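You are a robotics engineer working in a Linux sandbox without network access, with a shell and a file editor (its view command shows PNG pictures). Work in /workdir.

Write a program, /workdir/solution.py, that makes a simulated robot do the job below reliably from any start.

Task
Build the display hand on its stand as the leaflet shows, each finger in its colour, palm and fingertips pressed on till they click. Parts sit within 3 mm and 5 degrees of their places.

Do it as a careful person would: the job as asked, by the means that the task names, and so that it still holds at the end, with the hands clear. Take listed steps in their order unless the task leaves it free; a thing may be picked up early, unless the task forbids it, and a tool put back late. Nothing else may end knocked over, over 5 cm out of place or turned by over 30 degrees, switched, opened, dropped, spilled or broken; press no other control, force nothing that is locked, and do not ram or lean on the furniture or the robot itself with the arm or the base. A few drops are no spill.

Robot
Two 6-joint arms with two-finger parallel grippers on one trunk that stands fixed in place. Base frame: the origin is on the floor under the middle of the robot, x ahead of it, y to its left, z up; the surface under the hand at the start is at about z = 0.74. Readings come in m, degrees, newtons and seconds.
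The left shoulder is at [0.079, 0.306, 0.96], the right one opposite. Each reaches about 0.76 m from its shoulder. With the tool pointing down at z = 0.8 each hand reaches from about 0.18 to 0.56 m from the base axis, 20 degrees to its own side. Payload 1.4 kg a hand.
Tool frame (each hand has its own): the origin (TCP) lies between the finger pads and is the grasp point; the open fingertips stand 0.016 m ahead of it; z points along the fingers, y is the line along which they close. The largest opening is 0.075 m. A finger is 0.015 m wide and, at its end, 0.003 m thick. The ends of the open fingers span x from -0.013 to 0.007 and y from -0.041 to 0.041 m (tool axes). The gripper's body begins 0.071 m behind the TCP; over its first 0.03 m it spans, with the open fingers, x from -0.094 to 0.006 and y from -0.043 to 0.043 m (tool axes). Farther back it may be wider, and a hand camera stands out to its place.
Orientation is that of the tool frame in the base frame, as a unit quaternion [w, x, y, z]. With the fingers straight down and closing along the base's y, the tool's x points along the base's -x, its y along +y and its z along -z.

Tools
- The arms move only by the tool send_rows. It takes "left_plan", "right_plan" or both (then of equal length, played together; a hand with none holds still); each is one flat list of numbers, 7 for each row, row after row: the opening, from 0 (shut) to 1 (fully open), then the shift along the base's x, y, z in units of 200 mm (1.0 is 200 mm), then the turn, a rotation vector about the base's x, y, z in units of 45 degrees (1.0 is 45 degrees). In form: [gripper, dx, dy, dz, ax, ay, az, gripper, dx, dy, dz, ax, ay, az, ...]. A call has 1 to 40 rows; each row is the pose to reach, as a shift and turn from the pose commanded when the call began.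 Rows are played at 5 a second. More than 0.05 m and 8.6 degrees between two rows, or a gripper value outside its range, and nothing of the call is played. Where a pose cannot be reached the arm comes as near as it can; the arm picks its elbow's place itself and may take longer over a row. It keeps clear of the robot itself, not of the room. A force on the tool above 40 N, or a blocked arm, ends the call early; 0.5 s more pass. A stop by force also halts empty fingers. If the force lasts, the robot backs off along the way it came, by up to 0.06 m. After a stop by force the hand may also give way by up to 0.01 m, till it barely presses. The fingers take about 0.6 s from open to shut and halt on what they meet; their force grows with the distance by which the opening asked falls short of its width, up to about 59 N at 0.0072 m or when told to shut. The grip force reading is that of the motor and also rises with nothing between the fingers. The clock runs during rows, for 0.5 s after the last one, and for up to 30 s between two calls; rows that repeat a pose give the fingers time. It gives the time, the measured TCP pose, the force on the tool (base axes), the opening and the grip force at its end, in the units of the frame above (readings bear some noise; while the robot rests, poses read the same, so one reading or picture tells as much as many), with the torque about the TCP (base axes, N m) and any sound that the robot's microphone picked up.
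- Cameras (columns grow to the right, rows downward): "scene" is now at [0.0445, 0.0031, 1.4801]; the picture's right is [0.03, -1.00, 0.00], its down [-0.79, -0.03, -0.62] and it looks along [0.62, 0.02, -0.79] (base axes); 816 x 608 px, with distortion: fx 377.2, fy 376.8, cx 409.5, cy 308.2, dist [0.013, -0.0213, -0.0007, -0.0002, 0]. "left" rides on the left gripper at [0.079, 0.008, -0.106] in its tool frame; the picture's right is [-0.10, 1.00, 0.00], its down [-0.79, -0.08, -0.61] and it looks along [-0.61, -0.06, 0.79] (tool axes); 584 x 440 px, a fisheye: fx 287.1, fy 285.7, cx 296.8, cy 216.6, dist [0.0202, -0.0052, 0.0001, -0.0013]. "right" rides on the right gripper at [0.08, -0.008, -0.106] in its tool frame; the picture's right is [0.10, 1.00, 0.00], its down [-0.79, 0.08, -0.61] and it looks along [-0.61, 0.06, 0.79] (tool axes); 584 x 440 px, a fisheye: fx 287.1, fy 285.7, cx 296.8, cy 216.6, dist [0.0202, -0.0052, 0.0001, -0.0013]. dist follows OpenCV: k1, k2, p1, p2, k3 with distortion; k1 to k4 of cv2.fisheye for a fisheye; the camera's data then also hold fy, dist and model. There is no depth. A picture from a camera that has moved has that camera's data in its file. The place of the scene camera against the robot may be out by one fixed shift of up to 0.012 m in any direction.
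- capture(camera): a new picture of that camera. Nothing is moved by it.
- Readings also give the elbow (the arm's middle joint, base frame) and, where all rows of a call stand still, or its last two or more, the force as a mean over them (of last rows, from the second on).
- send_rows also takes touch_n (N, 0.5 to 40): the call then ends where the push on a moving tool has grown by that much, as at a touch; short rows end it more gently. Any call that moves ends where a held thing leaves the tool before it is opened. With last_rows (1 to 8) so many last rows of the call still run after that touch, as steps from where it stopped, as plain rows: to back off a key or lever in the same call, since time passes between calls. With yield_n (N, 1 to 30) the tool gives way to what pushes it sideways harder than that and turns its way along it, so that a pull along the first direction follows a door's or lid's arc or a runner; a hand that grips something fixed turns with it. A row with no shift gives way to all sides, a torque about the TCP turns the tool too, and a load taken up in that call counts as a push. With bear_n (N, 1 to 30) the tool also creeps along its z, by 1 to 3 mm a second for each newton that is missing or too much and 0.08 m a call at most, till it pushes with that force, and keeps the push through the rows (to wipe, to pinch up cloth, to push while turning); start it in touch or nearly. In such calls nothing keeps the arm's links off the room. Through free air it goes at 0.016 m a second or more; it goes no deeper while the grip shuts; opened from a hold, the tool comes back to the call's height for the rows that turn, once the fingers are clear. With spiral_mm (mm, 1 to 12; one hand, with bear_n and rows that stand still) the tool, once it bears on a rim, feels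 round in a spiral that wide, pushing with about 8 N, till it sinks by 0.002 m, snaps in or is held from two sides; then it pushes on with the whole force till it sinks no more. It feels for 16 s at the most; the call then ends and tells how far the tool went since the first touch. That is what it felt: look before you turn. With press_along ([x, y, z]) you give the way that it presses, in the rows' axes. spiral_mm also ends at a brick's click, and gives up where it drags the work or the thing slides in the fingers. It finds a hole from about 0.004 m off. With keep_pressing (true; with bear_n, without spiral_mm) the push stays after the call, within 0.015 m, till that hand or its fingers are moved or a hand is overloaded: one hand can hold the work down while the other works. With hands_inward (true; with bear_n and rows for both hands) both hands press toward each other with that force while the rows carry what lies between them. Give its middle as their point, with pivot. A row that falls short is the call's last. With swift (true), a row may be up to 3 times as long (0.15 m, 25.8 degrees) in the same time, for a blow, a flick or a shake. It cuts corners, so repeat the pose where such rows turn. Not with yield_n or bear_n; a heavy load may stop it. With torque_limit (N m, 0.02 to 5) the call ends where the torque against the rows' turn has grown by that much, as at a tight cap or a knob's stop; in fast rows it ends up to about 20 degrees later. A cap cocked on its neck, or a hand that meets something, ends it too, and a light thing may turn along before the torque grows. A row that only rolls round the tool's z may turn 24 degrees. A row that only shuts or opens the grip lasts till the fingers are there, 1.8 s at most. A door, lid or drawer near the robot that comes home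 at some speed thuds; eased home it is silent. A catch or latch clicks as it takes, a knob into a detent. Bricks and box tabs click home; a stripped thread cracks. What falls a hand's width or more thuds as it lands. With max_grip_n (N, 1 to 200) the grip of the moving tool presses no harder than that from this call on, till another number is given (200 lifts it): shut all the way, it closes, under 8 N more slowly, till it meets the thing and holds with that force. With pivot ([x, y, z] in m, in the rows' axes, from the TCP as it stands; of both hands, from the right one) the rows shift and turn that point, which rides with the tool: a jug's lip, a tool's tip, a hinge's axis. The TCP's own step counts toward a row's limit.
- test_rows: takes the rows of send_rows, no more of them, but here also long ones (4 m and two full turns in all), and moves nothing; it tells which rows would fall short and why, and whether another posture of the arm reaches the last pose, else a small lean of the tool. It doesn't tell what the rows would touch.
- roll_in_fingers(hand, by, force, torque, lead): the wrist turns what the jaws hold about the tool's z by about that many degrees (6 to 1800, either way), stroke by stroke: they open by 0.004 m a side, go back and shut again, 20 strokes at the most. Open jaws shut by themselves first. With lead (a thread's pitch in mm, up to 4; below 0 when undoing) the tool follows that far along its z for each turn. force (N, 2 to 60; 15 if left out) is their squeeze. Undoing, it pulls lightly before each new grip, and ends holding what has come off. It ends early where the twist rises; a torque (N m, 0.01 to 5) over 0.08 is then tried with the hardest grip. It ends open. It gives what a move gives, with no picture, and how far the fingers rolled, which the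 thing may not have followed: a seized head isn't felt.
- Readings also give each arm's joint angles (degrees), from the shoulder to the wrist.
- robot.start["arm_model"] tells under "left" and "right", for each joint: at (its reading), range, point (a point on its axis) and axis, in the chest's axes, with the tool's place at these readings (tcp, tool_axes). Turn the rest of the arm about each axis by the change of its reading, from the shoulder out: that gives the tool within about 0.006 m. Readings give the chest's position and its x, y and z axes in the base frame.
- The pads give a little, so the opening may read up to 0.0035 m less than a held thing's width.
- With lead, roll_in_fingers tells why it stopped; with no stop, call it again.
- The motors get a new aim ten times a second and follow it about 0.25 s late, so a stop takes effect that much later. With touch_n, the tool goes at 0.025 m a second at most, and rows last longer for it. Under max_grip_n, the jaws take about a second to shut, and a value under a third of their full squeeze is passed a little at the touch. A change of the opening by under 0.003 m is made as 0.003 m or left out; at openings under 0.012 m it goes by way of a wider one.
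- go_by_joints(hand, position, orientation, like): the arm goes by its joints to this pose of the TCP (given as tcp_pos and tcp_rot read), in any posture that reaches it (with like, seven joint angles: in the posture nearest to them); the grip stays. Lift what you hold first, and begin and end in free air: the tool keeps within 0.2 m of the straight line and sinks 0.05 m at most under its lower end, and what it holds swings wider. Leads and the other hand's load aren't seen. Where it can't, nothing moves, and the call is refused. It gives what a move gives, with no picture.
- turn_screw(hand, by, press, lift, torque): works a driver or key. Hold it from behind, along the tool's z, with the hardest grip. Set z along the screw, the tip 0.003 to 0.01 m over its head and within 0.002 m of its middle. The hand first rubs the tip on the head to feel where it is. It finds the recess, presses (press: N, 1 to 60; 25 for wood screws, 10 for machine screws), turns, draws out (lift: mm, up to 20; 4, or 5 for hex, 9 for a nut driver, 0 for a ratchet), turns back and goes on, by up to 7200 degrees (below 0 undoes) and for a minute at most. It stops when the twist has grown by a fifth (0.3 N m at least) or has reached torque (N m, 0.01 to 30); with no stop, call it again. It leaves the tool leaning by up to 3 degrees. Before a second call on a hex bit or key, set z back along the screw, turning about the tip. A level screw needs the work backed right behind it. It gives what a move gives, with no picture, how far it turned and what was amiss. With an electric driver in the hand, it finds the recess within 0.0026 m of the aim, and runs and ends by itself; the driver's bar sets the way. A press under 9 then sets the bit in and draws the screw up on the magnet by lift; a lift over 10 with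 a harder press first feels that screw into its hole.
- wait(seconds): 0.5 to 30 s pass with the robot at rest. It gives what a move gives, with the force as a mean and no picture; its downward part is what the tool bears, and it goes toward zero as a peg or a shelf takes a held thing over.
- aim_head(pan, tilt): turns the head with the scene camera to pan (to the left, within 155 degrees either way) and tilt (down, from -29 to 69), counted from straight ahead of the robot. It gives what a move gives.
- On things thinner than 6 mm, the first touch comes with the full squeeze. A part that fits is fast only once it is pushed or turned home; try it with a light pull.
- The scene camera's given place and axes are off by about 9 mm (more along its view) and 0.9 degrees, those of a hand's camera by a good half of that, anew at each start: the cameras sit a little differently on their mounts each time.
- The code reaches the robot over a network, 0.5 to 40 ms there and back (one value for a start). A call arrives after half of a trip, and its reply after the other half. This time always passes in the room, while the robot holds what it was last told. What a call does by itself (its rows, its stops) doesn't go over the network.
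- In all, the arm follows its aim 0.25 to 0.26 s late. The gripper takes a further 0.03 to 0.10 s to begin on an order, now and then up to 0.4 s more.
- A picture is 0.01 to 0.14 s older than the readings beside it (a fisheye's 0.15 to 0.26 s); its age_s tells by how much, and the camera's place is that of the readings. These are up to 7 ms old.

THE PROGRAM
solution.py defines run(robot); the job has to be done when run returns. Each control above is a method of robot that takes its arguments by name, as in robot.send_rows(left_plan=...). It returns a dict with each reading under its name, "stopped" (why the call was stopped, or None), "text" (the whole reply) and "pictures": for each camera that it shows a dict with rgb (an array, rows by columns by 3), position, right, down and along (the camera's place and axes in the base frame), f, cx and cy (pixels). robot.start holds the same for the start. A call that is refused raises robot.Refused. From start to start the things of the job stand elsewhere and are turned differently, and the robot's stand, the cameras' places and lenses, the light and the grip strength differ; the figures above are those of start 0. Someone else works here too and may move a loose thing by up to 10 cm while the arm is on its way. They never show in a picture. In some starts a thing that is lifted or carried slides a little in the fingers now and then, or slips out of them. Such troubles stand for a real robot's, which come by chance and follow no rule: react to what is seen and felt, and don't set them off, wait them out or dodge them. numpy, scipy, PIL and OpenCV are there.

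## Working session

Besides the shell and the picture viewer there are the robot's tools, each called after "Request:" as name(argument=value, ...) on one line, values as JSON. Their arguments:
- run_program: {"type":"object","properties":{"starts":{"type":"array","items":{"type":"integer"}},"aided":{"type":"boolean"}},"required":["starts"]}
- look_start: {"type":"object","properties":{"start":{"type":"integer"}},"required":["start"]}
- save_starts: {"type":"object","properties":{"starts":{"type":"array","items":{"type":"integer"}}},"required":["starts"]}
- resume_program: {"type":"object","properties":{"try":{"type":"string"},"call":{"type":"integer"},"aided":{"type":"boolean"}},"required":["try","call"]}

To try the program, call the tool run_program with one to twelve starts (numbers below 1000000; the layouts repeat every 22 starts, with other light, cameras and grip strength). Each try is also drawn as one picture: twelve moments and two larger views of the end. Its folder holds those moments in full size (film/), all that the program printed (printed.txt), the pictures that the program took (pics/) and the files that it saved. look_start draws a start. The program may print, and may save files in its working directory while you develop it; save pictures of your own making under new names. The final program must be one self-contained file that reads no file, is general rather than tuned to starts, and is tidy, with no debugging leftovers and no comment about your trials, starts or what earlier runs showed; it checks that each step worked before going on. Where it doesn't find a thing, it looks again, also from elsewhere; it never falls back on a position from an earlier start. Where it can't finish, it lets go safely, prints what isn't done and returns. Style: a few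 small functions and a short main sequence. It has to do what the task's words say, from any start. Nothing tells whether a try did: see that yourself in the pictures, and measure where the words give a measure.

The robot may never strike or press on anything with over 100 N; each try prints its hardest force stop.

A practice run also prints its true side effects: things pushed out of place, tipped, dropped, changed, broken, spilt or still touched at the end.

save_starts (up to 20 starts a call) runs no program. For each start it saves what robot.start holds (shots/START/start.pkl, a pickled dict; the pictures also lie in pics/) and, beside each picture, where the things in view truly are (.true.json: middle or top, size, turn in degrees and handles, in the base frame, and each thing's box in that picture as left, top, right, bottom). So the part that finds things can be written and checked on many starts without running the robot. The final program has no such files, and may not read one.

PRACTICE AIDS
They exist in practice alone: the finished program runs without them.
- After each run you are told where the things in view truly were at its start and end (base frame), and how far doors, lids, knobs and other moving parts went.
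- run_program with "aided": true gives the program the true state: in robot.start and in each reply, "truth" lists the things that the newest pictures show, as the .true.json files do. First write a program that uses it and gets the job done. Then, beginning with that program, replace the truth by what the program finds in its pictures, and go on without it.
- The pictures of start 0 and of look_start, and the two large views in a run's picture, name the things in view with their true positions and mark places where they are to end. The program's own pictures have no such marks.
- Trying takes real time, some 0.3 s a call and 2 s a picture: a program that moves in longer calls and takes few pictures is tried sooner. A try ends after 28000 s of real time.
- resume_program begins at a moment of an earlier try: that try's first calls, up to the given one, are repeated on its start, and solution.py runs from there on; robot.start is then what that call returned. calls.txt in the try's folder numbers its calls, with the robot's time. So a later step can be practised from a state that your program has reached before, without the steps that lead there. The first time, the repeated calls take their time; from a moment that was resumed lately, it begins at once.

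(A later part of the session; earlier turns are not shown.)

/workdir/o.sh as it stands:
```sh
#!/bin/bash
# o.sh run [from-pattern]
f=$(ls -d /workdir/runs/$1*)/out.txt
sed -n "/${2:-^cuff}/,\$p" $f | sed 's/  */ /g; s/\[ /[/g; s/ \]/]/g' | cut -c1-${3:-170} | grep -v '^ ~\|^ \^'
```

Request:
run_program(starts=[0], aided=true)

```text
start 0: the program ran to its end; ended at 487 s after 396 calls; force stops 0; side effects: none; picture: runs/016_start0/film.png
truly, at the start (base frame, m): hand stand middle [0.476, -0.042, 0.777], turned -95.0 degrees; cuff middle [0.325, 0.005, 0.752], turned -53.0 degrees; wrist ring middle [0.423, -0.303, 0.747], turned 41.0 degrees; long finger segment middle [0.346, -0.074, 0.757], turned 131.0 degrees; long finger segment middle [0.562, -0.266, 0.755], turned -97.0 degrees; short finger segment middle [0.488, -0.18, 0.749], turned 12.0 degrees; long finger segment middle [0.416, -0.158, 0.758], turned -103.0 degrees; short finger segment middle [0.46, 0.37, 0.751], turned -42.0 degrees; long finger segment middle [0.369, 0.114, 0.756], turned -92.0 degrees; short finger segment middle [0.421, -0.418, 0.749], turned 13.0 degrees; long finger segment middle [0.366, -0.266, 0.752], turned -19.0 degrees; short finger segment middle [0.427, 0.234, 0.747], turned -82.0 degrees; palm middle [0.629, -0.149, 0.809], turned -69.0 degrees; fingertip middle [0.36, 0.375, 0.749], turned -177.0 degrees; fingertip middle [0.506, 0.138, 0.749], turned -61.0 degrees; fingertip middle [0.442, 0.131, 0.749], turned 160.0 degrees
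truly, at the end (base frame, m): hand stand middle [0.475, -0.042, 0.777], turned -95.0 degrees; cuff middle [0.475, -0.042, 0.766], turned 28.0 degrees; wrist ring middle [0.475, -0.042, 0.785], turned 173.0 degrees; long finger segment middle [0.481, 0.019, 0.846], turned 123.0 degrees; long finger segment middle [0.478, -0.006, 0.878], turned -28.0 degrees; short finger segment middle [0.479, -0.006, 0.902], turned 70.0 degrees; long finger segment middle [0.477, -0.03, 0.881], turned -75.0 degrees; short finger segment middle [0.476, -0.03, 0.91], turned -89.0 degrees; long finger segment middle [0.475, -0.053, 0.879], turned -86.0 degrees; short finger segment middle [0.474, -0.054, 0.904], turned 81.0 degrees; long finger segment middle [0.472, -0.077, 0.875], turned 49.0 degrees; short finger segment middle [0.472, -0.077, 0.895], turned -86.0 degrees; palm middle [0.477, -0.03, 0.862], turned -95.0 degrees; fingertip middle [0.478, -0.006, 0.922], turned 88.0 degrees; fingertip middle [0.481, 0.019, 0.873], turned 97.0 degrees; fingertip middle [0.472, -0.078, 0.914], turned -155.0 degrees
Traceback (most recent call last):
  File "solution.py", line 1434, in run
    try: _run(tap)
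         ~~~~^^^^^
  File "solution.py", line 1276, in run
    builder.mount(things[f"fingertip {n + 1}"], Seat(palm, x, foot + sum(lengths), PIN_STUB, True))
    ~~~~~~~~~~~~~^^^^^^^^^^^^^^^^^^^^^^^^^^^^^^^^^^^^^^^^^^^^^^^^^^^^^^^^^^^^^^^^^^^^^^^^^^^^^^^^^^
  File "solution.py", line 1260, in mount
    raise Stuck(f"the {thing.name} isn't in its place")
<run_path>.Stuck: the fingertip 3 isn't in its place
```

```bash
cd /workdir && ./o.sh 016 '^palm' | grep -v '^ shift' | head -150
```

```text
palm Grip(hand='right', x=-12, lean=40, spin=90) cost 0.1 0.2 h 0 call 58
 look 23 call 60 r 2 min 0.85 d 1.3 0.32
 look 24 call 62 r 2 min 0.85 d 1.2 0.23
 width 0.005
 look 25 call 70 r 3 min 0.77 d 0.7 0.12 held 0.77 d[0.49 1.88 -0.39] [-0.73 0.65 0.51]
 look 26 call 72 r 4 min 0.77 d 0.4 0.15 held 0.77 d[0.09 0.04 -0.01] [-0.03 0.01 -0.02]
 look 27 call 73 s 10 min 0.87 d 0.0 0.00
 look 28 call 77 r 4 min 0.77 d 0.2 0.03 held 0.77 d[0. 0.07 0.01] [-0.02 -0.04 0.04]
 look 29 call 78 s 10 min 0.85 d 0.0 0.00
 dip h -7.6 [0.48 -0.15]
 in h -4.6 [0.96 -0.43] [2.5, 1.7, -0.7]
 end h 1.8 [0.37 0.48] [2.1, 2.2, 2.3]
 ! 85 None ['heard: snap']
 click True
 look 30 call 89 r 3 min 0.76 d 2.6 0.33
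 seated [-0.35 0.11 1.85] [-0.18 -0.25 0.29]
 true palm [477. -30. 862.] yaw -95.0 tilt 0 z [793. 931.] | est-true [2.66 -6.3 1.05] tilt 0.3
 true stand [476. -42. 777.] yaw -95.0 tilt 0 z [740. 814.] | est-true [2.99 -6.13 0.15] tilt 0.0
long orange segment Grip(hand='left', x=0, lean=30, spin=None) cost 0.1 0.2 h 14 call 89
 look 31 call 93 l 7 min 0.61 d 2.3 0.24
 look 32 call 95 l 6 min 0.68 d 1.2 0.15
 width 0.0196
 look 33 call 99 l 6 min 0.71 d 0.8 0.23 held 0.94 d[-0.69 -0.16 -0.02] [0.36 -0.79 -0.15]
 look 34 call 101 l 6 min 0.73 d 0.5 0.03 held 0.79 d[-0.12 -0.03 0.12] [0.19 -0.29 0.01]
 look 35 call 104 l 6 min 0.74 d 0.5 0.10 held 0.88 d[0.06 0.01 -0.07] [0.01 0.23 0.07]
 dip h -2.5 [1.21 -0.42]
 in h 11.9 [0.58 -1.69] [-2.9, 2.4, 4.0]
 look 36 call 108 l 6 min 0.74 d 1.4 0.17 held 0.74 d[-0.06 -0.02 0.07] [0.06 -0.09 0.06]
 look 37 call 112 l 6 min 0.77 d 0.4 0.05 held 0.89 d[0.06 0.02 -0.05] [-0.03 0.11 0.05]
 dip h -5.2 [0.26 -0.54]
 in h -1.4 [-0.08 -0.12] [1.4, -1.1, 0.6]
 end h 0.4 [-0.28 0.06] [0.3, 1.0, 0.1]
 look 38 call 118 l 6 min 0.81 d 0.4 0.10
 seated [-0.02 0.3 0.7] [-0. -0.08 -0.]
 true long orange segment [481. 19. 846.] yaw 123.0 tilt 0 z [829. 863.] | est-true [3.58 -5.19 0.26] tilt 0.3
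 true palm [477. -30. 862.] yaw -95.0 tilt 0 z [793. 931.] | est-true [3.01 -5.56 0.44] tilt 0.3
long red segment Grip(hand='right', x=0, lean=30, spin=None) cost 0.1 0.3 h 0 call 118
 look 39 call 121 r 3 min 0.92 d 0.5 0.12
 look 40 call 123 r 3 min 0.82 d 0.6 0.08
 width 0.0194
 look 41 call 128 r 8 min 0.56 d 1.0 0.16 held 0.95 d[0.26 0.15 0.22] [-0.18 0.29 0.14]
 look 42 call 130 r 7 min 0.51 d 0.9 0.14 held 0.94 d[0. 0.01 0.03] [0.02 0.17 0.04]
 dip h -2.3 [-0.73 0.11]
 in h -2.2 [0.77 0.89] [5.0, 3.2, 1.2]
 end h 0.3 [0.8 0.68] [-0.1, -0.5, 1.3]
 look 43 call 136 r 7 min 0.48 d 0.9 0.20
 seated [-0.09 -0.01 0.6] [0. 0.12 -0.]
 true long red segment [479. -6. 878.] yaw -28.0 tilt 0 z [863. 894.] | est-true [3.22 -6.2 0.38] tilt 0.4
 true palm [477. -30. 862.] yaw -95.0 tilt 0 z [793. 931.] | est-true [3.08 -5.62 0.23] tilt 0.3
long yellow segment Grip(hand='right', x=0, lean=30, spin=None) cost 0.1 0.3 h 22 call 136
 look 44 call 138 r 8 min 0.70 d 1.0 0.17
 look 45 call 140 r 9 min 0.62 d 1.0 0.25
 width 0.0197
 look 46 call 145 r 9 min 0.54 d 1.2 0.17 held 0.88 d[-1.41 0.14 -0.29] [-0.02 -1.65 0.01]
 look 47 call 147 r 9 min 0.60 d 0.6 0.14 held 0.85 d[-0.05 0.02 0.03] [-0.01 -0.18 -0.02]
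 dip h -2.2 [1.46 -0.83]
 in h 12.7 [1.08 0.36] [1.2, 0.3, 3.9]
 look 48 call 151 r 9 min 0.61 d 0.4 0.06 held 0.86 d[-0.03 0. 0.03] [-0.01 -0.04 -0.02]
 look 49 call 154 r 9 min 0.58 d 0.3 0.03 held 0.85 d[0.02 0. -0.05] [-0.02 -0.17 -0.]
 dip h -3.7 [-0.65 0.14]
 in h -3.9 [-0.86 0.08] [2.6, 0.3, 0.1]
 end h 5.0 [-1. 0.35] [2.5, 0.7, 1.5]
 look 50 call 160 r 9 min 0.54 d 0.8 0.09
 seated [-0.03 0.14 1.1] [0.31 -0.07 0.]
 true long yellow segment [477. -30. 881.] yaw -76.0 tilt 0 z [863. 899.] | est-true [3.53 -5.13 -0.33] tilt 0.3
 true palm [477. -30. 862.] yaw -95.0 tilt 0 z [793. 931.] | est-true [3.38 -4.75 -0.42] tilt 0.5
long green segment Grip(hand='right', x=0, lean=30, spin=None) cost 0.1 0.2 h 15 call 160
 look 51 call 162 r 7 min 0.85 d 1.0 0.12
 look 52 call 164 r 7 min 0.88 d 1.1 0.13
 width 0.0197
 look 53 call 168 r 10 min 0.49 d 0.6 0.07 held 0.92 d[-0.9 0.34 0.7] [-0.4 -1.23 0.34]
 look 54 call 170 r 9 min 0.74 d 0.6 0.09 held 0.78 d[-0.03 0.07 0.09] [-0.09 0.08 0.15]
 look 55 call 173 r 9 min 0.77 d 0.2 0.05 held 0.92 d[0.05 -0.01 -0.04] [-0.03 0.17 -0.]
 dip h -4.5 [0.1 -0.32]
 in h -3.4 [0.03 0.25] [2.2, 0.1, 0.1]
 end h -1.9 [-0.15 0.72] [2.2, 0.8, 0.2]
 look 56 call 179 r 9 min 0.80 d 0.2 0.03
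 seated [0.02 0.05 0.51] [0.18 -0.11 0.]
 true long green segment [475. -54. 879.] yaw -86.0 tilt 0 z [863. 895.] | est-true [3.12 -5.73 -0.44] tilt 0.2
 true palm [477. -30. 862.] yaw -95.0 tilt 0 z [793. 931.] | est-true [3.24 -5.35 0.05] tilt 0.3
long purple segment Grip(hand='right', x=0, lean=20, spin=None) cost 0.0 0.3 h 0 call 179
 look 57 call 181 r 11 min 0.73 d 0.9 0.16
 look 58 call 183 r 9 min 0.47 d 0.3 0.06
 width 0.0185
 look 59 call 188 r 7 min 0.78 d 0.4 0.07 held 0.94 d[0.18 0.27 1.41] [-0.39 -0.59 0.22]
 look 60 call 190 r 7 min 0.64 d 0.8 0.12 held 0.94 d[-0.17 0.01 0.18] [0.07 -0.36 0.01]
 look 61 call 192 r 7 min 0.67 d 0.1 0.02 held 0.93 d[-0.07 0.03 0.13] [-0.03 0.11 0.05]
 dip h -4.7 [0.58 -0.48]
 in h -3.5 [0.43 0.19] [2.6, 1.0, 0.3]
 end h -0.5 [0.79 0.11] [-4.5, -3.0, 1.0]
 look 62 call 198 r 8 min 0.50 d 0.8 0.11
 seated [0.02 0.3 0.52] [0.09 0.06 0.]
 true long purple segment [473. -78. 875.] yaw 48.0 tilt 0 z [863. 888.] | est-true [3. -5.87 0.68] tilt 0.3
 true palm [477. -30. 862.] yaw -95.0 tilt 0 z [793. 931.] | est-true [2.88 -5.46 0.82] tilt 0.2
short red segment Grip(hand='right', x=0, lean=30, spin=None) cost 0.5 0.3 h 0 call 198
 look 63 call 200 r 9 min 0.55 d 0.9 0.14
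 look 64 call 202 r 6 min 0.60 d 0.2 0.11
 width 0.0181
 look 65 call 207 r 9 min 0.59 d 0.3 0.07 held 0.96 d[-0.18 0.07 -0.15] [-0.01 0.45 -0.02]
 look 66 call 209 r 9 min 0.72 d 0.3 0.07 held 0.93 d[-0. 0.01 0.02] [0.04 0.28 0.04]
 look 67 call 214 r 9 min 0.62 d 0.5 0.13 held 0.97 d[0.03 0. -0.02] [0.01 0.09 0.03]
 dip h -3.2 [0.74 0.17]
 in h -1.3 [0.57 0.7] [3.0, 2.8, 0.1]
 end h 1.4 [0.53 -0.24] [3.7, 2.8, 1.3]
 look 68 call 220 r 9 min 0.49 d 0.3 0.08
 seated [0.02 0.2 0.42] [0.01 -0.01 0.]
 true short red segment [479. -6. 903.] yaw 69.0 tilt 0 z [894. 912.] | est-true [3.21 -6.43 0.08] tilt 0.2
 true palm [477. -30. 862.] yaw -95.0 tilt 0 z [793. 931.] | est-true [2.8 -5.72 0.61] tilt 0.2
short yellow segment Grip(hand='left', x=0, lean=30, spin=None) cost 0.1 0.2 h 15 call 220
 look 69 call 223 l 3 min 0.91 d 1.4 0.19
 look 70 call 225 l 2 min 0.77 d 0.7 0.17
 width 0.018
 look 71 call 230 l 11 min 0.55 d 1.3 0.18 held 0.80 d[-0.94 -0.02 -0.33] [0.02 0.49 0.04]
 look 72 call 232 l 11 min 0.58 d 1.1 0.14 held 0.80 d[0.03 0.01 0.01] [-0.23 0.15 0.15]
 look 73 call 235 l 11 min 0.55 d 0.7 0.12 held 0.84 d[0.09 0.02 -0.13] [-0.15 0.46 0.08]
 dip h -2.5 [-0.66 -0.05]
 in h 3.6 [-1.35 -0.76] [0.6, -1.5, 1.5]
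 end h -1.7 [-1.23 -0.41] [0.3, -0.3, 0.7]
 look 74 call 241 l 10 min 0.56 d 0.9 0.11
 seated [-0.07 -0.09 0.37] [-0.04 -0.09 0.]
 true short yellow segment [477. -30. 910.] yaw -90.0 tilt 0 z [899. 921.] | est-true [3.01 -5.93 -0.22] tilt 0.3
 true palm [477. -30. 862.] yaw -95.0 tilt 0 z [793. 931.] | est-true [2.94 -5.44 0.41] tilt 0.3
short green segment Grip(hand='right', x=0, lean=20, spin=None) cost 0.2 0.2 h 14 call 241
 look 75 call 244 r 2 min 0.90 d 0.2 0.04
 look 76 call 246 r 2 min 0.81 d 0.6 0.09
 width 0.0174
 look 77 call 251 r 14 min 0.52 d 0.8 0.12 held 0.87 d[0.15 0.19 -0.23] [-0.25 0.73 0.11]
 look 78 call 253 r 13 min 0.46 d 0.7 0.15 held 0.95 d[0.03 -0. 0.] [-0.01 0.3 0.]
 look 79 call 256 r 14 min 0.47 d 0.1 0.02 held 0.92 d[0.04 -0.01 -0.02] [0.04 0.07 -0.05]
 dip h -2.3 [0.14 -0.61]
 in h -1.3 [0.62 0.21] [6.1, 4.3, 0.9]
 end h 0.4 [0.88 0.1] [-0.2, -0.3, -1.3]
 look 80 call 262 r 14 min 0.53 d 0.1 0.04
 seated [-0.05 -0.23 0.51] [0.11 -0.06 -0.]
 true short green segment [475. -54. 904.] yaw 83.0 tilt 0 z [895. 914.] | est-true [2.77 -5.79 0.24] tilt 0.1
 true palm [477. -30. 862.] yaw -95.0 tilt 0 z [793. 931.] | est-true [3. -5.4 0.25] tilt 0.3
short purple segment Grip(hand='right', x=0, lean=50, spin=None) cost 0.8 0.4 h 0 call 262
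 look 81 call 264 r 4 min 0.73 d 0.8 0.11
 look 82 call 266 r 3 min 0.71 d 0.1 0.01
 width 0.018
 look 83 call 271 r 10 min 0.67 d 0.7 0.15 held 0.83 d[0.32 0.07 0.05] [-0.07 0.12 0.03] lost ['fingertip 2']
 look 84 call 273 r 10 min 0.64 d 0.7 0.12 held 0.81 d[0. -0.02 0.02] [0.08 0.08 -0.2] lost ['fingertip 2']
 look 85 call 275 r 10 min 0.71 d 0.3 0.04 held 0.81 d[-0.03 -0. 0.02] [-0.03 0.01 -0.04] lost ['fingertip 2']
 dip h -3.1 [-0.6 -1.02]
 in h 2.7 [-0.06 -0.09] [0.3, -1.3, 0.5]
 end h 2.1 [-0.88 -0.18] [1.4, 0.3, 0.6]
 look 86 call 281 r 10 min 0.69 d 0.9 0.13 lost ['fingertip 2']
 seated [0.06 -0.11 0.36] [0.02 0.05 -0.]
 true short purple segment [472. -78. 895.] yaw -87.0 tilt 0 z [888. 903.] | est-true [3.6 -5.62 0.06] tilt 0.3
 true palm [477. -30. 862.] yaw -95.0 tilt 0 z [793. 931.] | est-true [2.96 -5.25 0.21] tilt 0.3
```

```bash
cd /workdir && ls && wc -l src/*.py && ./o.sh 016 '^fingertip 1' | head -150
```

```text
__pycache__
ba.py
dbg.py
dev.py
e1.py
e2.py
e3.py
exp_head.py
kin.py
mk.sh
models.py
mont.py
o.sh
off.py
pics
runs
shapefit.py
shots
solution.py
src
start0
t1.py
t10.py
t11.py
t12.py
t13.py
t14.py
t15.py
t16.py
t17.py
t18.py
t19.py
t2.py
t3.py
t4.py
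t5.py
t6.py
t7.py
t8.py
v
vis.py
  191 src/a_base.py
  592 src/b_see.py
  196 src/c_move.py
  112 src/d_plan.py
  186 src/e_job.py
 1277 total
fingertip 1 Grip(hand='left', x=0, lean=90, spin=None) cost 0.4 1.0 h 0 call 281
 look 87 call 284 l 3 min 0.81 d 0.6 0.11
 look 88 call 286 l 2 min 0.86 d 0.4 0.09
 width 0.0164
 look 89 call 290 l 2 min 0.70 d 0.8 0.15 held 0.78 d[0.38 0.05 0.25] [0.03 -0.29 0.27]
 look 90 call 292 l 2 min 0.73 d 0.3 0.05 held 0.73 d[0. 0.03 -0.05] [-0. 0.21 0.]
 shift [0. 1.34 0. 0. 0. 0.] got [-0.04 1.14 -0.33 -0.39 0.07 0.21]
 dip h -0.8 [0.47 0.25]
 in h 8.7 [0.5 0.48] [-1.3, 1.1, 3.7]
 look 91 call 296 l 2 min 0.68 d 0.4 0.07 held 0.68 d[-0.01 0.02 -0.02] [-0.01 0.23 0.05]
 shift [0. 0.37 0. -1.17 0. 1.15] got [0.04 0.66 0.08 -1.19 -0.04 0.81]
 look 92 call 298 l 2 min 0.67 d 0.4 0.08 held 0.67 d[0. -0.01 -0.03] [0.01 0.35 -0.04]
 shift [0. 0.66 0. 0. 0. 0.] got [-0.02 0.29 -0.1 -0.3 0.01 0.5]
 dip h -0.8 [-0.33 0.53]
 in h 8.7 [1.21 0.] [-3.9, 1.4, 5.2]
 look 93 call 302 l 2 min 0.66 d 0.3 0.05 held 0.73 d[0.01 0.01 -0.06] [-0.01 -0.08 0.13]
 shift [0. 0.44 -0.75 0. 0. -0.77] got [-0.07 0.5 -0.97 0.6 -0.19 -0.5]
 shift [0. 0. 0. 0.19 0. -0.93] got [0.02 0.2 -0.16 0.39 -0.04 -1.39]
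 look 94 call 305 l 2 min 0.61 d 0.3 0.05 held 0.61 d[0. -0.01 -0.03] [0.01 0.31 -0.06]
 shift [0. 0.82 0. 0. 0. 0.] got [0.04 0.56 -0.27 -0.08 0.21 -0.]
 dip h -1.4 [0.53 0.56]
 in h 8.9 [1.05 0.15] [-2.6, 1.1, 4.7]
 end h 8.2 [0.94 0.16] [-0.7, 1.5, 2.5]
 ! 312 None ['heard: snap']
 click True
 look 95 call 316 l 3 min 0.48 d 1.2 0.38
 seated [-0. -0.19 0.88] [0.24 0.01 0.]
 true fingertip 1 [481. 19. 873.] yaw 97.0 tilt 1 z [862. 884.] | est-true [3.12 -4.89 0.62] tilt 0.0
 true palm [477. -30. 862.] yaw -95.0 tilt 0 z [793. 931.] | est-true [2.86 -5.2 0.23] tilt 0.3
fingertip 2 Grip(hand='left', x=0, lean=-70, spin=None) cost 0.6 1.4 h 0 call 316
 look 96 call 318 l 3 min 0.60 d 1.4 0.20
 look 97 call 320 l 3 min 0.61 d 0.7 0.15
 shift [0. -0.33 0. -0.39 0. 1.18] got [0.17 -0.02 0.01 -0.99 -0.09 1.2]
 shift [0. -0.32 0. 0.6 0. -0.64] got [-0.07 -0.03 -0.39 1.18 -0.11 -1.3]
 width 0.0164
 look 98 call 327 l 7 min 0.62 d 2.3 0.45 held 0.84 d[-0.31 0.07 -0.6] [-0.06 -1.07 -0.26]
 look 99 call 329 l 7 min 0.65 d 0.8 0.15 held 0.90 d[-0.05 0.05 -0.] [-0.1 -0.23 -0.17]
 shift [0. 0.34 0. 0. -0.99 0.48] got [-0. 0.28 0.59 0.1 -1.41 0.7]
 shift [0. 0. 0. -0.95 0. 0.31] got [-0.03 0.04 0.5 -1.61 -0.48 0.51]
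 look 100 call 332 l 7 min 0.66 d 0.2 0.11 held 0.83 d[-0.08 -0.02 0.08] [-0.02 -0.22 0.03]
 shift [0. 0.59 0. 0. 0. 0.] got [-0.07 0.78 -1.01 0.7 -0.41 -0.7]
 dip h -1.0 [-0.22 -0.01]
 in h 8.8 [-0.36 -0.05] [0.4, -1.7, 2.0]
 look 101 call 336 l 7 min 0.68 d 0.5 0.07 held 0.88 d[-0.03 -0.01 -0.] [0.03 -0.1 0.]
 shift [0. 0.22 0. -1.38 -0.49 0.] got [-0.07 0.31 -0.57 -0.08 -0.11 -0.71]
 shift [0. 0.26 0. -0.91 -0.64 0.] got [-0.05 -0.18 1.68 -3.22 -1.19 0.81]
 look 102 call 339 l 7 min 0.68 d 0.5 0.05 held 0.88 d[0. 0.02 0.04] [-0.04 0. -0.09]
 shift [0. 0.47 0. 0. 0. 0.] got [-0.07 0.59 -0.62 0.49 -0.5 -0.39]
 dip h -1.8 [-0.28 -0.17]
 in h 9.0 [-0.37 -0.25] [1.5, -5.6, 1.4]
 look 103 call 343 l 7 min 0.70 d 0.3 0.03 held 0.86 d[-0.03 -0.03 0.02] [-0.03 -0.11 0.11]
 shift [0. 0. 0. -0.9 0. 0.] got [-0.03 -0.18 0.29 -1.32 0.01 0.11]
 look 104 call 345 l 6 min 0.59 d 0.2 0.05 held 0.92 d[-0.04 0.03 0.03] [-0.04 -0.03 -0.14]
 shift [0. 0.59 0. 0. 0. 0.] got [-0.05 0.57 -0.51 0.3 -0.41 -0.5]
 dip h -1.3 [-0.2 -0.28]
 in h 8.0 [0.8 0.33] [-0.8, 1.3, 2.8]
 end h 8.3 [-0.83 -0.55] [0.9, 0.8, 1.2]
 ! 352 None ['heard: snap']
 click True
 look 105 call 356 l 6 min 0.66 d 0.8 0.17
 seated [0.05 -0.01 0.8] [0.06 -0.21 -0.]
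 true fingertip 2 [472. -77. 914.] yaw -154.0 tilt 4 z [902. 925.] | est-true [3.34 -5.47 -0.44] tilt 0.3
 true palm [477. -30. 862.] yaw -95.0 tilt 0 z [792. 931.] | est-true [2.55 -4.12 0.27] tilt 0.2
fingertip 3 Grip(hand='left', x=0, lean=-60, spin=None) cost 0.8 1.1 h 0 call 356
 look 106 call 359 l 3 min 0.76 d 1.0 0.22
 look 107 call 361 l 2 min 0.74 d 0.3 0.09 lost ['fingertip 3']
 shift [0. 0. 0. -0.86 0.54 0.] got [0.09 0.03 -0.04 -1.16 1.21 -0.]
 shift [0. 0. 0. 0.32 -0.52 0.] got [0.21 -0.03 0.04 0.16 -0.01 0.21]
 width 0.0164
 look 108 call 367 l 4 min 0.61 d 0.6 0.11 held 0.00 d[0. 0. 0.] [0. 0. 0.] lost ['fingertip 3']
 look 109 call 369 l 8 min 0.46 d 0.3 0.12 held 0.00 d[0. 0. 0.] [0. 0. 0.] lost ['fingertip 3']
 shift [0. 0.16 0. -1.19 0. -0.59] got [-0.03 0.01 0.65 -2.07 -0.19 -0.89]
 look 110 call 371 l 8 min 0.50 d 0.7 0.19 held 0.00 d[0. 0. 0.] [0. 0. 0.] lost ['fingertip 3']
 shift [0. 0. 0. 0. 0. -1.29] got [0.07 -0.01 0.6 -0.6 -0.01 -1.4]
 shift [0. 0.6 0. 0. 0. 0.] got [-0.11 0.04 0.38 -0.6 0.04 -0.39]
 dip h -1.4 [-0.21 -0.7]
 in h 8.7 [0.49 -0.81] [-1.9, 0.5, 2.2]
 look 111 call 376 l 9 min 0.46 d 0.2 0.04 held 0.00 d[0. 0. 0.] [0. 0. 0.] lost ['fingertip 3']
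 shift [0. 0.29 0. -1. 0.46 0.] got [-0.01 0.06 0.09 -1.9 0.22 -0.1]
 shift [0. 0. 0. 0.7 0.29 0.] got [0.05 -0.1 0.28 0.55 0.01 -0.09]
 look 112 call 379 l 8 min 0.49 d 0.2 0.11 held 0.00 d[0. 0. 0.] [0. 0. 0.] lost ['fingertip 3']
 shift [0. 1.14 0. 0. 0. 0.] got [-0.06 0.59 -0.05 0.47 -0. -0.01]
 dip h -0.8 [-0.58 -0.67]
 in h 8.8 [0.03 0.34] [-3.3, 1.1, 1.4]
 look 113 call 383 l 8 min 0.55 d 0.3 0.02 held 0.00 d[0. 0. 0.] [0. 0. 0.] lost ['fingertip 3']
 shift [0. 0.19 0. -1.38 0. 0.] got [-0.02 0.06 0.41 -2.39 0.02 -0.49]
 look 114 call 385 l 7 min 0.48 d 0.2 0.07 held 0.00 d[0. 0. 0.] [0. 0. 0.] lost ['fingertip 3']
 shift [0. 1.14 0. 0. 0. 0.] got [0.05 0.73 0.06 -0.03 0.28 0.09]
 dip h -1.1 [0.02 -0.12]
 in h 7.8 [0.42 -0.53] [0.0, 0.6, 1.4]
 end h 7.8 [0.99 -0.56] [-6.4, 1.5, 1.7]
 ! 392 None ['heard: snap']
 click True
 look 115 call 396 l 8 min 0.45 d 0.2 0.06 lost ['fingertip 3']
Traceback (most recent call last):
 File "solution.py", line 1434, in run
 try: _run(tap)
 File "solution.py", line 1276, in run
 builder.mount(things[f"fingertip {n + 1}"], Seat(palm, x, foot + sum(lengths), PIN_STUB, True))
 File "solution.py", line 1260, in mount
 raise Stuck(f"the {thing.name} isn't in its place")
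<run_path>.Stuck: the fingertip 3 isn't in its place

real 462 in calls 417 calls 396 looks 115
```

```bash
cd /workdir && cat src/a_base.py
```

```text
"""Builds the display hand on its stand: cuff, wrist ring, palm, long and short segments, fingertips.

One Kalman filter holds the poses of all parts together with the errors of both arms and their
cameras, and is fed with the parts' outlines in every picture. Grips are chosen by inverse
kinematics and a clearance model; a part that can't go straight to its place is set down in between.
"""
import itertools
from typing import NamedTuple

import cv2
import numpy as np
from scipy.spatial import ConvexHull, cKDTree
from scipy.spatial.transform import Rotation

MM, DEG = 0.001, np.pi / 180
TABLE = 0.74
UP = np.array([0, 0, 1.0])
SIDE = {"left": 1, "right": -1}


# ---------------------------------------------------------------- geometry

def unit(v):
    return v / np.linalg.norm(v, axis=-1, keepdims=True)


def turn(x=0.0, y=0.0, z=0.0):
    """The rotation matrix of a rotation vector."""
    return cv2.Rodrigues(np.array([x, y, z], float))[0]


def frame(p=(0, 0, 0), R=np.eye(3)):
    T = np.eye(4)
    T[:3, :3], T[:3, 3] = R, p
    return T


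def inverse(T):
    return frame(-T[:3, :3].T @ T[:3, 3], T[:3, :3].T)


def apply(T, points):
    return np.asarray(points) @ T[:3, :3].T + T[:3, 3]


def rotvec(R):
    return Rotation.from_matrix(R[:3, :3]).as_rotvec()


def adjoint(T):
    A = np.zeros((6, 6))
    A[:3, :3] = A[3:, 3:] = T[:3, :3]
    A[:3, 3:] = np.cross(T[:3, 3], T[:3, :3].T).T
    return A


def heading(v):
    return np.arctan2(v[1], v[0])


def wrap(angle, period=2 * np.pi):
    return (angle + period / 2) % period - period / 2


# ---------------------------------------------------------------- arm kinematics

UPPER_ARM, FOREARM, WRIST = 0.264, np.array([-0.06, 0, 0.245]), 0.0739
WRIST_TO_TCP = np.array([0.044, 0, 0.1663])
LOWEST, HIGHEST = np.radians([-140, -88, 14, -88, -88, -118]), np.radians([140, 118, 175, 88, 88, 118])


def shoulder(hand):
    return np.array([0.06, 0.3 * SIDE[hand], 0.96])


def tool_axes(yaw, lean):
    """Fingers down and closing level, leaning toward the direction yaw."""
    return turn(z=yaw) @ turn(y=np.pi - lean)


def forward(hand, q):
    """The tool's frame, and a point and an axis for each joint."""
    R = turn(z=q[0])
    points, across = [shoulder(hand), shoulder(hand) + 0.02 * R[:, 0]], R[:, 1]
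    for angle, link in zip(q[1:4], (UPPER_ARM * UP, FOREARM, WRIST * UP)):
        R = R @ turn(y=angle)
        points.append(points[-1] + R @ link)
    swing, R = R[:, 0], R @ turn(x=q[4]) @ turn(z=q[5])
    return (frame(points[-1] + R @ WRIST_TO_TCP, R), np.array(points + points[-1:]),
            np.array([UP, across, across, across, swing, R[:, 2]]))


def joints_for(hand, T):
    """The joint angles that give a tool frame; None beyond the arm's length."""
    w = apply(T, -WRIST_TO_TCP) - shoulder(hand)
    M = turn(z=-heading(w)) @ T[:3, :3]
    pitch = np.arctan2(M[0, 2], M[2, 2]) % (2 * np.pi)
    r, z = np.hypot(w[0], w[1]) - 0.02 - WRIST * np.sin(pitch), w[2] - WRIST * np.cos(pitch)
    fore = np.linalg.norm(FOREARM)
    cosine = (r * r + z * z - UPPER_ARM ** 2 - fore ** 2) / (2 * UPPER_ARM * fore)
    if abs(cosine) > 1:
        return None
    bend = np.arccos(cosine)
    lift = np.arctan2(r, z) - np.arctan2(fore * np.sin(bend), UPPER_ARM + fore * cosine)
    elbow = bend + np.arctan2(-FOREARM[0], FOREARM[2])
    return np.array([heading(w), lift, elbow, pitch - lift - elbow, -np.arcsin(M[1, 2]), np.arctan2(M[1, 0], M[1, 1])])


def gravity_torque(hand, q):
    T, points, axes = forward(hand, q)
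    masses = np.array([0, 1.47, 0.98, 0.47, 0.40, 0.85])
    centres = np.vstack([(points[:-1] + points[1:]) / 2, apply(T, [-0.03, 0, -0.097])])
    moments = np.cumsum((masses[:, None] * centres)[::-1], 0)[::-1] - np.cumsum(masses[::-1])[::-1, None] * points
    return (np.cross(moments, -9.81 * UP) * axes).sum(1)


# ---------------------------------------------------------------- shapes

class Solid:
    """A convex piece, given by its corners in mm. The outline of a shiny one isn't measured."""

    def __init__(self, corners, shiny=False):
        self.corners, self.shiny = np.asarray(corners, float) * MM, shiny
        self.planes = np.unique(ConvexHull(self.corners).equations.round(6), axis=0)
        self.middle = (self.corners.min(0) + self.corners.max(0)) / 2
        self.reach = np.linalg.norm(self.corners - self.middle, axis=1).max()

    def distances(self, points):
        return points @ self.planes[:, :3].T + self.planes[:, 3]

    def skin(self, step=4 * MM):
        """Points spread over the surface."""
        axes = [np.linspace(a, b, int((b - a) / step) + 2) for a, b in zip(self.corners.min(0), self.corners.max(0))]
        grid = np.stack(np.meshgrid(*axes), -1).reshape(-1, 3)
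        d = self.distances(grid)
        return (grid - self.planes[d.argmax(1), :3] * d.max(1)[:, None])[abs(d.max(1)) < step / 2]

    def entered_at(self, origin, rays):
        """How far along each ray the solid begins; infinite for a miss."""
        rate = rays @ self.planes[:, :3].T + 1e-12
        t = -self.distances(origin) / rate
        near, far = np.where(rate < 0, t, 0).max(1), np.where(rate > 0, t, np.inf).min(1)
        return np.where(near < far, near, np.inf)


def lathe(profile, x=0, sides=32, shiny=False):
    angles = np.arange(sides) * 2 * np.pi / sides
    return Solid([(x + r * np.cos(a), r * np.sin(a), z) for r, z in profile for a in angles], shiny)


def bead(diameter, height, chamfer):
    r = diameter / 2
    return lathe([(r - chamfer, 0), (r, chamfer), (r, height - chamfer), (r - chamfer, height)])


def slab(outline, thickness, shiny=False):
    return Solid([(x, y, z) for x, z in outline for y in (-thickness / 2, thickness / 2)], shiny)


def box(xs, ys, zs, shiny=False):
    return Solid(list(itertools.product(xs, ys, zs)), shiny)


# finger colour: (pin's x on the palm, height of its foot, lengths of its segments), in mm
DIGITS = {"orange": (-62, 35, (34,)), "red": (-36, 69, (31, 18)), "yellow": (-12, 69, (36, 22)),
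          "green": (12, 69, (32, 19)), "purple": (36, 69, (25, 15))}
PIN_RADIUS, PIN_STUB = 3, 11
PLATE, CUFF_HEIGHT, RING_HEIGHT, TENON_TOP = 14, 24, 14, 74
PLATE_CORNERS = [(sx * (75 - i), sy * (50 - j), z) for sx in (1, -1) for sy in (1, -1)
                 for z, i, j in ((0, 2, 2), (2, 2, 0), (2, 0, 2), (12, 2, 0), (12, 0, 2), (PLATE, 2, 2))]
STAND_SHAPE = [Solid(PLATE_CORNERS), lathe([(9, PLATE), (9, 52)], sides=12, shiny=True),
               box((-7.5, 7.5), (-4, 4), (52, TENON_TOP), shiny=True)]
CUFF_SHAPE = [lathe([(26.8, 0), (27.05, 2.4), (27.05, 10.5), (25, 17.8), (22.9, 23.3), (21, CUFF_HEIGHT)])]
RING_SHAPE = [bead(38.05, RING_HEIGHT, 2.9)]
TIP_SHAPE = [lathe([(8.45, 0), (8.87, 0.45), (8.87, 12.3), (8, 16), (6.05, 19), (3.05, 21)])]
PALM_SHAPE = [slab([(-27.3, 0), (27.3, 0), (46.7, 26.7), (46.7, 69), (-46.7, 69), (-46.7, 26.7)], 24.3),
              slab([(-27.3, 0), (0, 0), (0, 34.9), (-71.7, 34.9), (-71.7, 25.7)], 24.3)]
PALM_SHAPE += [lathe([(PIN_RADIUS, foot), (PIN_RADIUS, foot + sum(lengths) + PIN_STUB)], x, 8, shiny=True)
               for x, foot, lengths in DIGITS.values()]

# One finger's outline as its camera sees it: (x, distance from the pad's face, z) in the tool's axes, in mm.
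FINGER = np.array([(6.5, 23.2, -52.1), (6.1, 21.3, -45.9), (6.1, 13.9, -28), (6.1, 7.6, -13), (5.5, 5.6, 0), (5.9, 2.6, 15.3),
                   (4.6, 0, 16), (-6, 0, 16), (-19.3, 0, 1), (-28.8, 0, -14), (-38.9, 0, -29)])
FINGER_PIECES = [[(x, y, z) for z, back, thick in levels for x in (6, back) for y in (0, thick)]
                 for levels in ([(16, -6, 2.8), (1, -19.3, 5.5), (-13, -28.3, 7.6)], [(-13, -28.3, 7.6), (-45, -55, 21.3)],
                                [(-45, -55, 21.3), (-71, -94, 24)])]
FINGER_SOLIDS = {side: [Solid(np.multiply(piece, (1, side, 1))) for piece in FINGER_PIECES] for side in (1, -1)}
GRIPPER_SOLIDS = [box((-96, 8), (-52, 52), (-112, -55)), box((62, 93), (-26, 26), (-122, -92)),
                  box((0, 80), (-18, 18), (-135, -105)), lathe([(36, -205), (36, -110)], -44, 8)]
LINK_SOLIDS = [lathe([(radius, -50), (radius, length + 50)], sides=8, shiny=True) for radius, length in ((65, 264), (75, 252), (55, 74))]
OPEN = 0.075
```

```bash
cd /workdir && cat src/e_job.py; cat mk.sh o.sh
```

```text
# ---------------------------------------------------------------- the job

# Poses for the right hand from which its camera surveys the table: x, y, z, yaw, lean.
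VIEWS = [(0.28, -0.32, 0.95, 0, 0), (0.32, -0.12, 0.97, 60, 5), (0.44, -0.2, 0.99, -25, 25), (0.36, -0.34, 0.94, 40, -5)]


class Seat(NamedTuple):
    """Where a part ends on its support, and how far above that it meets its pin (all in mm)."""
    support: Thing
    x: float
    z: float
    entry: float
    clicks: bool = False

    def frame(self):
        return frame(np.array([self.x, 0, self.z]) * MM)

    def places(self, thing):
        spare = 0 if self.clicks else self.entry - (12 if self.support.name == "palm" else 30)
        return [Place(self.support.pose() @ self.frame() @ frame(R=turn(z=yaw)), (self.entry + 20) * MM, spare * MM,
                      (5 if self.support.name == "palm" else 14) * MM) for yaw in ((0,) if thing.round else (0, np.pi))]


class Builder:
    """The skills of the job."""

    def __init__(self, robot):
        self.world = World(robot)
        self.things = self.world.things
        self.arms = {hand: Arm(robot, self.world, hand) for hand in SIDE}
        self.area = None

    def use(self, hand):
        """The arm of that hand, with the other one out of its way."""
        for arm in self.arms.values():
            if arm.hand != hand:
                arm.park()
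        return self.arms.get(hand)

    def view(self, hand, x, y, z, yaw, lean):
        arm = self.use(hand)
        q = arm.reach(frame((x, -y * SIDE[hand], z), tool_axes(-yaw * DEG * SIDE[hand], lean * DEG)))
        if q is not None and arm.room(q, self.world.cloud()) > 0.02:
            arm.travel(q)
            self.world.look(hand)

    def survey(self):
        """Finds the parts, and learns the arms' errors from a few views."""
        self.world.sight("scene", self.world.robot.start["pictures"]["scene"]).study()
        self.use(None)
        sight = self.world.sight("scene")
        sight.study()
        self.world.fixtures = sight.upright_card()
        for hand in SIDE:
            for view in VIEWS:
                self.view(hand, *view)
        self.area = ConvexHull([t.middle()[:2] for t in self.things.values() if t.known]).equations

    def free_spots(self, thing):
        """A few empty spots among the parts, handy for either arm or for both."""
        grid = np.mgrid[0.2:0.7:0.015, -0.6:0.6:0.015].reshape(2, -1).T
        grid = grid[(grid @ self.area[:, :2].T + self.area[:, 2]).max(1) < 0]
        room = cKDTree(self.world.cloud(thing)[:, :2]).query(grid)[0] - abs(thing.skin[:, 0]).max()
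        far = np.array([np.linalg.norm(grid - shoulder(hand)[:2], axis=1) for hand in SIDE])
        spots, free = [], room > 0.025
        for unhandy in (abs(far - 0.38).max(0), *abs(far - 0.38), abs(far - 0.38).max(0), *abs(far - 0.3)):
            if free.any():
                spots.append(grid[free][(np.minimum(room, 0.08) - 0.5 * unhandy)[free].argmax()])
                free &= np.linalg.norm(grid - spots[-1], axis=1) > 0.06
        return spots

    def sees(self, arm, thing):
        return self.world.look(arm.hand).get(thing, 0) > 0.45

    def take(self, thing, grip, way):
        """Picks a thing up; false if it isn't where it was thought to be or doesn't stay in the fingers."""
        arm, hold = self.use(grip.hand), inverse(way.place.T) @ way.tool
        point, width = holds(thing)[grip.x, grip.lean]
        arm.opening = min(width + way.place.play, OPEN)
        arm.travel(arm.reach(raised(way.tool, way.place.rise)))
        self.world.look(arm.hand)
        moved = inverse(way.place.T) @ thing.pose()
        if thing.lost or np.linalg.norm(moved[:3, 3]) > 5 * MM or np.linalg.norm(rotvec(moved)) > 10 * DEG:
            return False
        arm.line(raised(thing.pose() @ hold, 1 * MM))
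        self.world.look(arm.hand)
        arm.nudge(GRIP_POINT, apply(thing.pose(), point), 1.5 * MM)
        arm.grip(0)
        held = inverse(arm.pose()) @ thing.pose()
        held[1, 3] -= apply(held, point)[1]
        thing.put(arm.model, held, [1, 0.3, 1, 1, 2, 1], apply(held, point))
        arm.load = thing
        arm.line(raised(arm.pose(), way.place.rise))
        return abs(arm.read("width") - width) < 4 * MM

    def let_go(self, arm, way):
        arm.grip(arm.read("width") + way.place.play)
        thing, arm.load = arm.load, None
        return thing.pose()

    def set_down(self, arm, thing, target, way):
        arm.travel(arm.reach(raised(way.tool, way.place.rise)))
        thing.unsettle(1)
        self.world.look(arm.hand)
        arm.line(target @ inverse(thing.local()))
        T = self.let_go(arm, way)
        rest = way.place.T
        thing.lay(frame((apply(T, thing.solids[0].middle) - apply(rest, thing.solids[0].middle)) * (1, 1, 0)) @ rest, 3)
        arm.line(raised(arm.pose(), way.place.rise))
        self.world.look(arm.hand)

    def thread(self, arm, thing, seat, target, way):
        """Lowers the held thing onto its pin; target is its final pose on the support."""
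        def goal(height):
            return raised(seat.support.pose() @ target, height) @ inverse(thing.local())

        def height():
            return (inverse(seat.support.pose() @ target) @ thing.pose())[2, 3]

        entry = seat.entry * MM
        arm.travel(arm.reach(raised(way.tool, way.place.rise)))
        thing.unsettle(1)
        self.world.look(arm.hand)
        for attempt in range(3):
            arm.line(goal(entry + 7 * MM))
            for _ in range(2):
                self.world.look(arm.hand)
                if not thing.round:
                    self.world.look("scene")
                if arm.nudge(thing.local()[:3, 3], apply(seat.support.pose() @ target, entry * UP), 0.9 * MM, dipping=True):
                    break
            arm.dip(thing.local()[:3, 3], height() - entry + 5 * MM)
            P('  dip h %.1f'%((height()-entry)/MM), (inverse(seat.support.pose() @ target) @ thing.pose())[:2, 3]/MM)
            depth = max(way.height, entry - 15 * MM)
            arm.line(goal(depth))
            P('  in h %.1f'%((height()-depth)/MM), (inverse(seat.support.pose() @ target) @ thing.pose())[:2, 3]/MM, arm.read('wrist_force'))
            if height() < entry - 6 * MM:
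                break
        arm.line(goal(way.height))
        P('  end h %.1f'%((height()-way.height)/MM), (inverse(seat.support.pose() @ target) @ thing.pose())[:2, 3]/MM, arm.read('wrist_force'))
        if seat.clicks:
            P('  click', arm.press(thing.local()[:3, 3], range(6, 34, 4)))
        self.let_go(arm, way)
        thing.put(seat.support, target, [0.4, 0.4, 2, 0.5, 0.5, 0 if thing.round else 2])
        arm.line(raised(arm.pose(), way.place.rise - way.height))
        return self.sees(arm, thing)

    def mount(self, thing, seat):
        """Brings a part onto its seat, by way of the table if it has to be taken anew."""
        for _ in range(6):
            goals, footing = seat.places(thing), seat.support.pose()
            move = plan(self.arms.values(), thing, goals, self.free_spots(thing), self.world.cloud(thing))
            if not move:
                break
            grip, take, put = move
            P(thing.name, grip, 'cost %.1f %.1f h %.0f'%(take.cost,put.cost,put.height/MM), 'call', TAP[0].n)
            if self.take(thing, grip, take):
                P('  width', self.arms[grip.hand].read('width'))
                target = put.tool @ inverse(take.tool) @ take.place.T
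                if not any(put.place is goal for goal in goals):
                    self.set_down(self.arms[grip.hand], thing, target, put)
                elif self.thread(self.arms[grip.hand], thing, seat, inverse(footing) @ target, put):
                    P('  seated', (thing.local()-seat.frame())[:3,3]/MM, rotvec(thing.local()@inverse(inverse(footing) @ target))/DEG); tell(self.world, thing, seat.support)
                    return
                else: break
            elif thing.parent: break
        raise Stuck(f"the {thing.name} isn't in its place")


def run(robot):
    builder = Builder(robot)
    things = builder.things
    stand, palm = things["stand"], things["palm"]
    builder.survey()
    builder.mount(things["cuff"], Seat(stand, 0, PLATE, TENON_TOP - PLATE))
    builder.mount(things["wrist ring"], Seat(stand, 0, PLATE + CUFF_HEIGHT, TENON_TOP - PLATE - CUFF_HEIGHT))
    builder.mount(palm, Seat(stand, 0, PLATE + CUFF_HEIGHT + RING_HEIGHT, TENON_TOP - PLATE - CUFF_HEIGHT - RING_HEIGHT, True))
    for row, kind in enumerate(("long", "short")):
        for colour, (x, foot, lengths) in DIGITS.items():
            if row < len(lengths):
                builder.mount(things[f"{kind} {colour} segment"], Seat(palm, x, foot + sum(lengths[:row]), sum(lengths[row:]) + PIN_STUB))
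    for n, (x, foot, lengths) in enumerate(sorted(DIGITS.values(), key=lambda d: d[1] + sum(d[2]))):
        builder.mount(things[f"fingertip {n + 1}"], Seat(palm, x, foot + sum(lengths), PIN_STUB, True))
    builder.use(None)
#!/bin/bash
# mk.sh [experiment.py]: builds the development solution.py
cd /workdir; cat src/*.py dbg.py shapefit.py $1 dev.py > solution.py; python3 -m py_compile solution.py
#!/bin/bash
# o.sh run [from-pattern]
f=$(ls -d /workdir/runs/$1*)/out.txt
sed -n "/${2:-^cuff}/,\$p" $f | sed 's/  */ /g; s/\[ /[/g; s/ \]/]/g' | cut -c1-${3:-170} | grep -v '^ ~\|^ \^'
```

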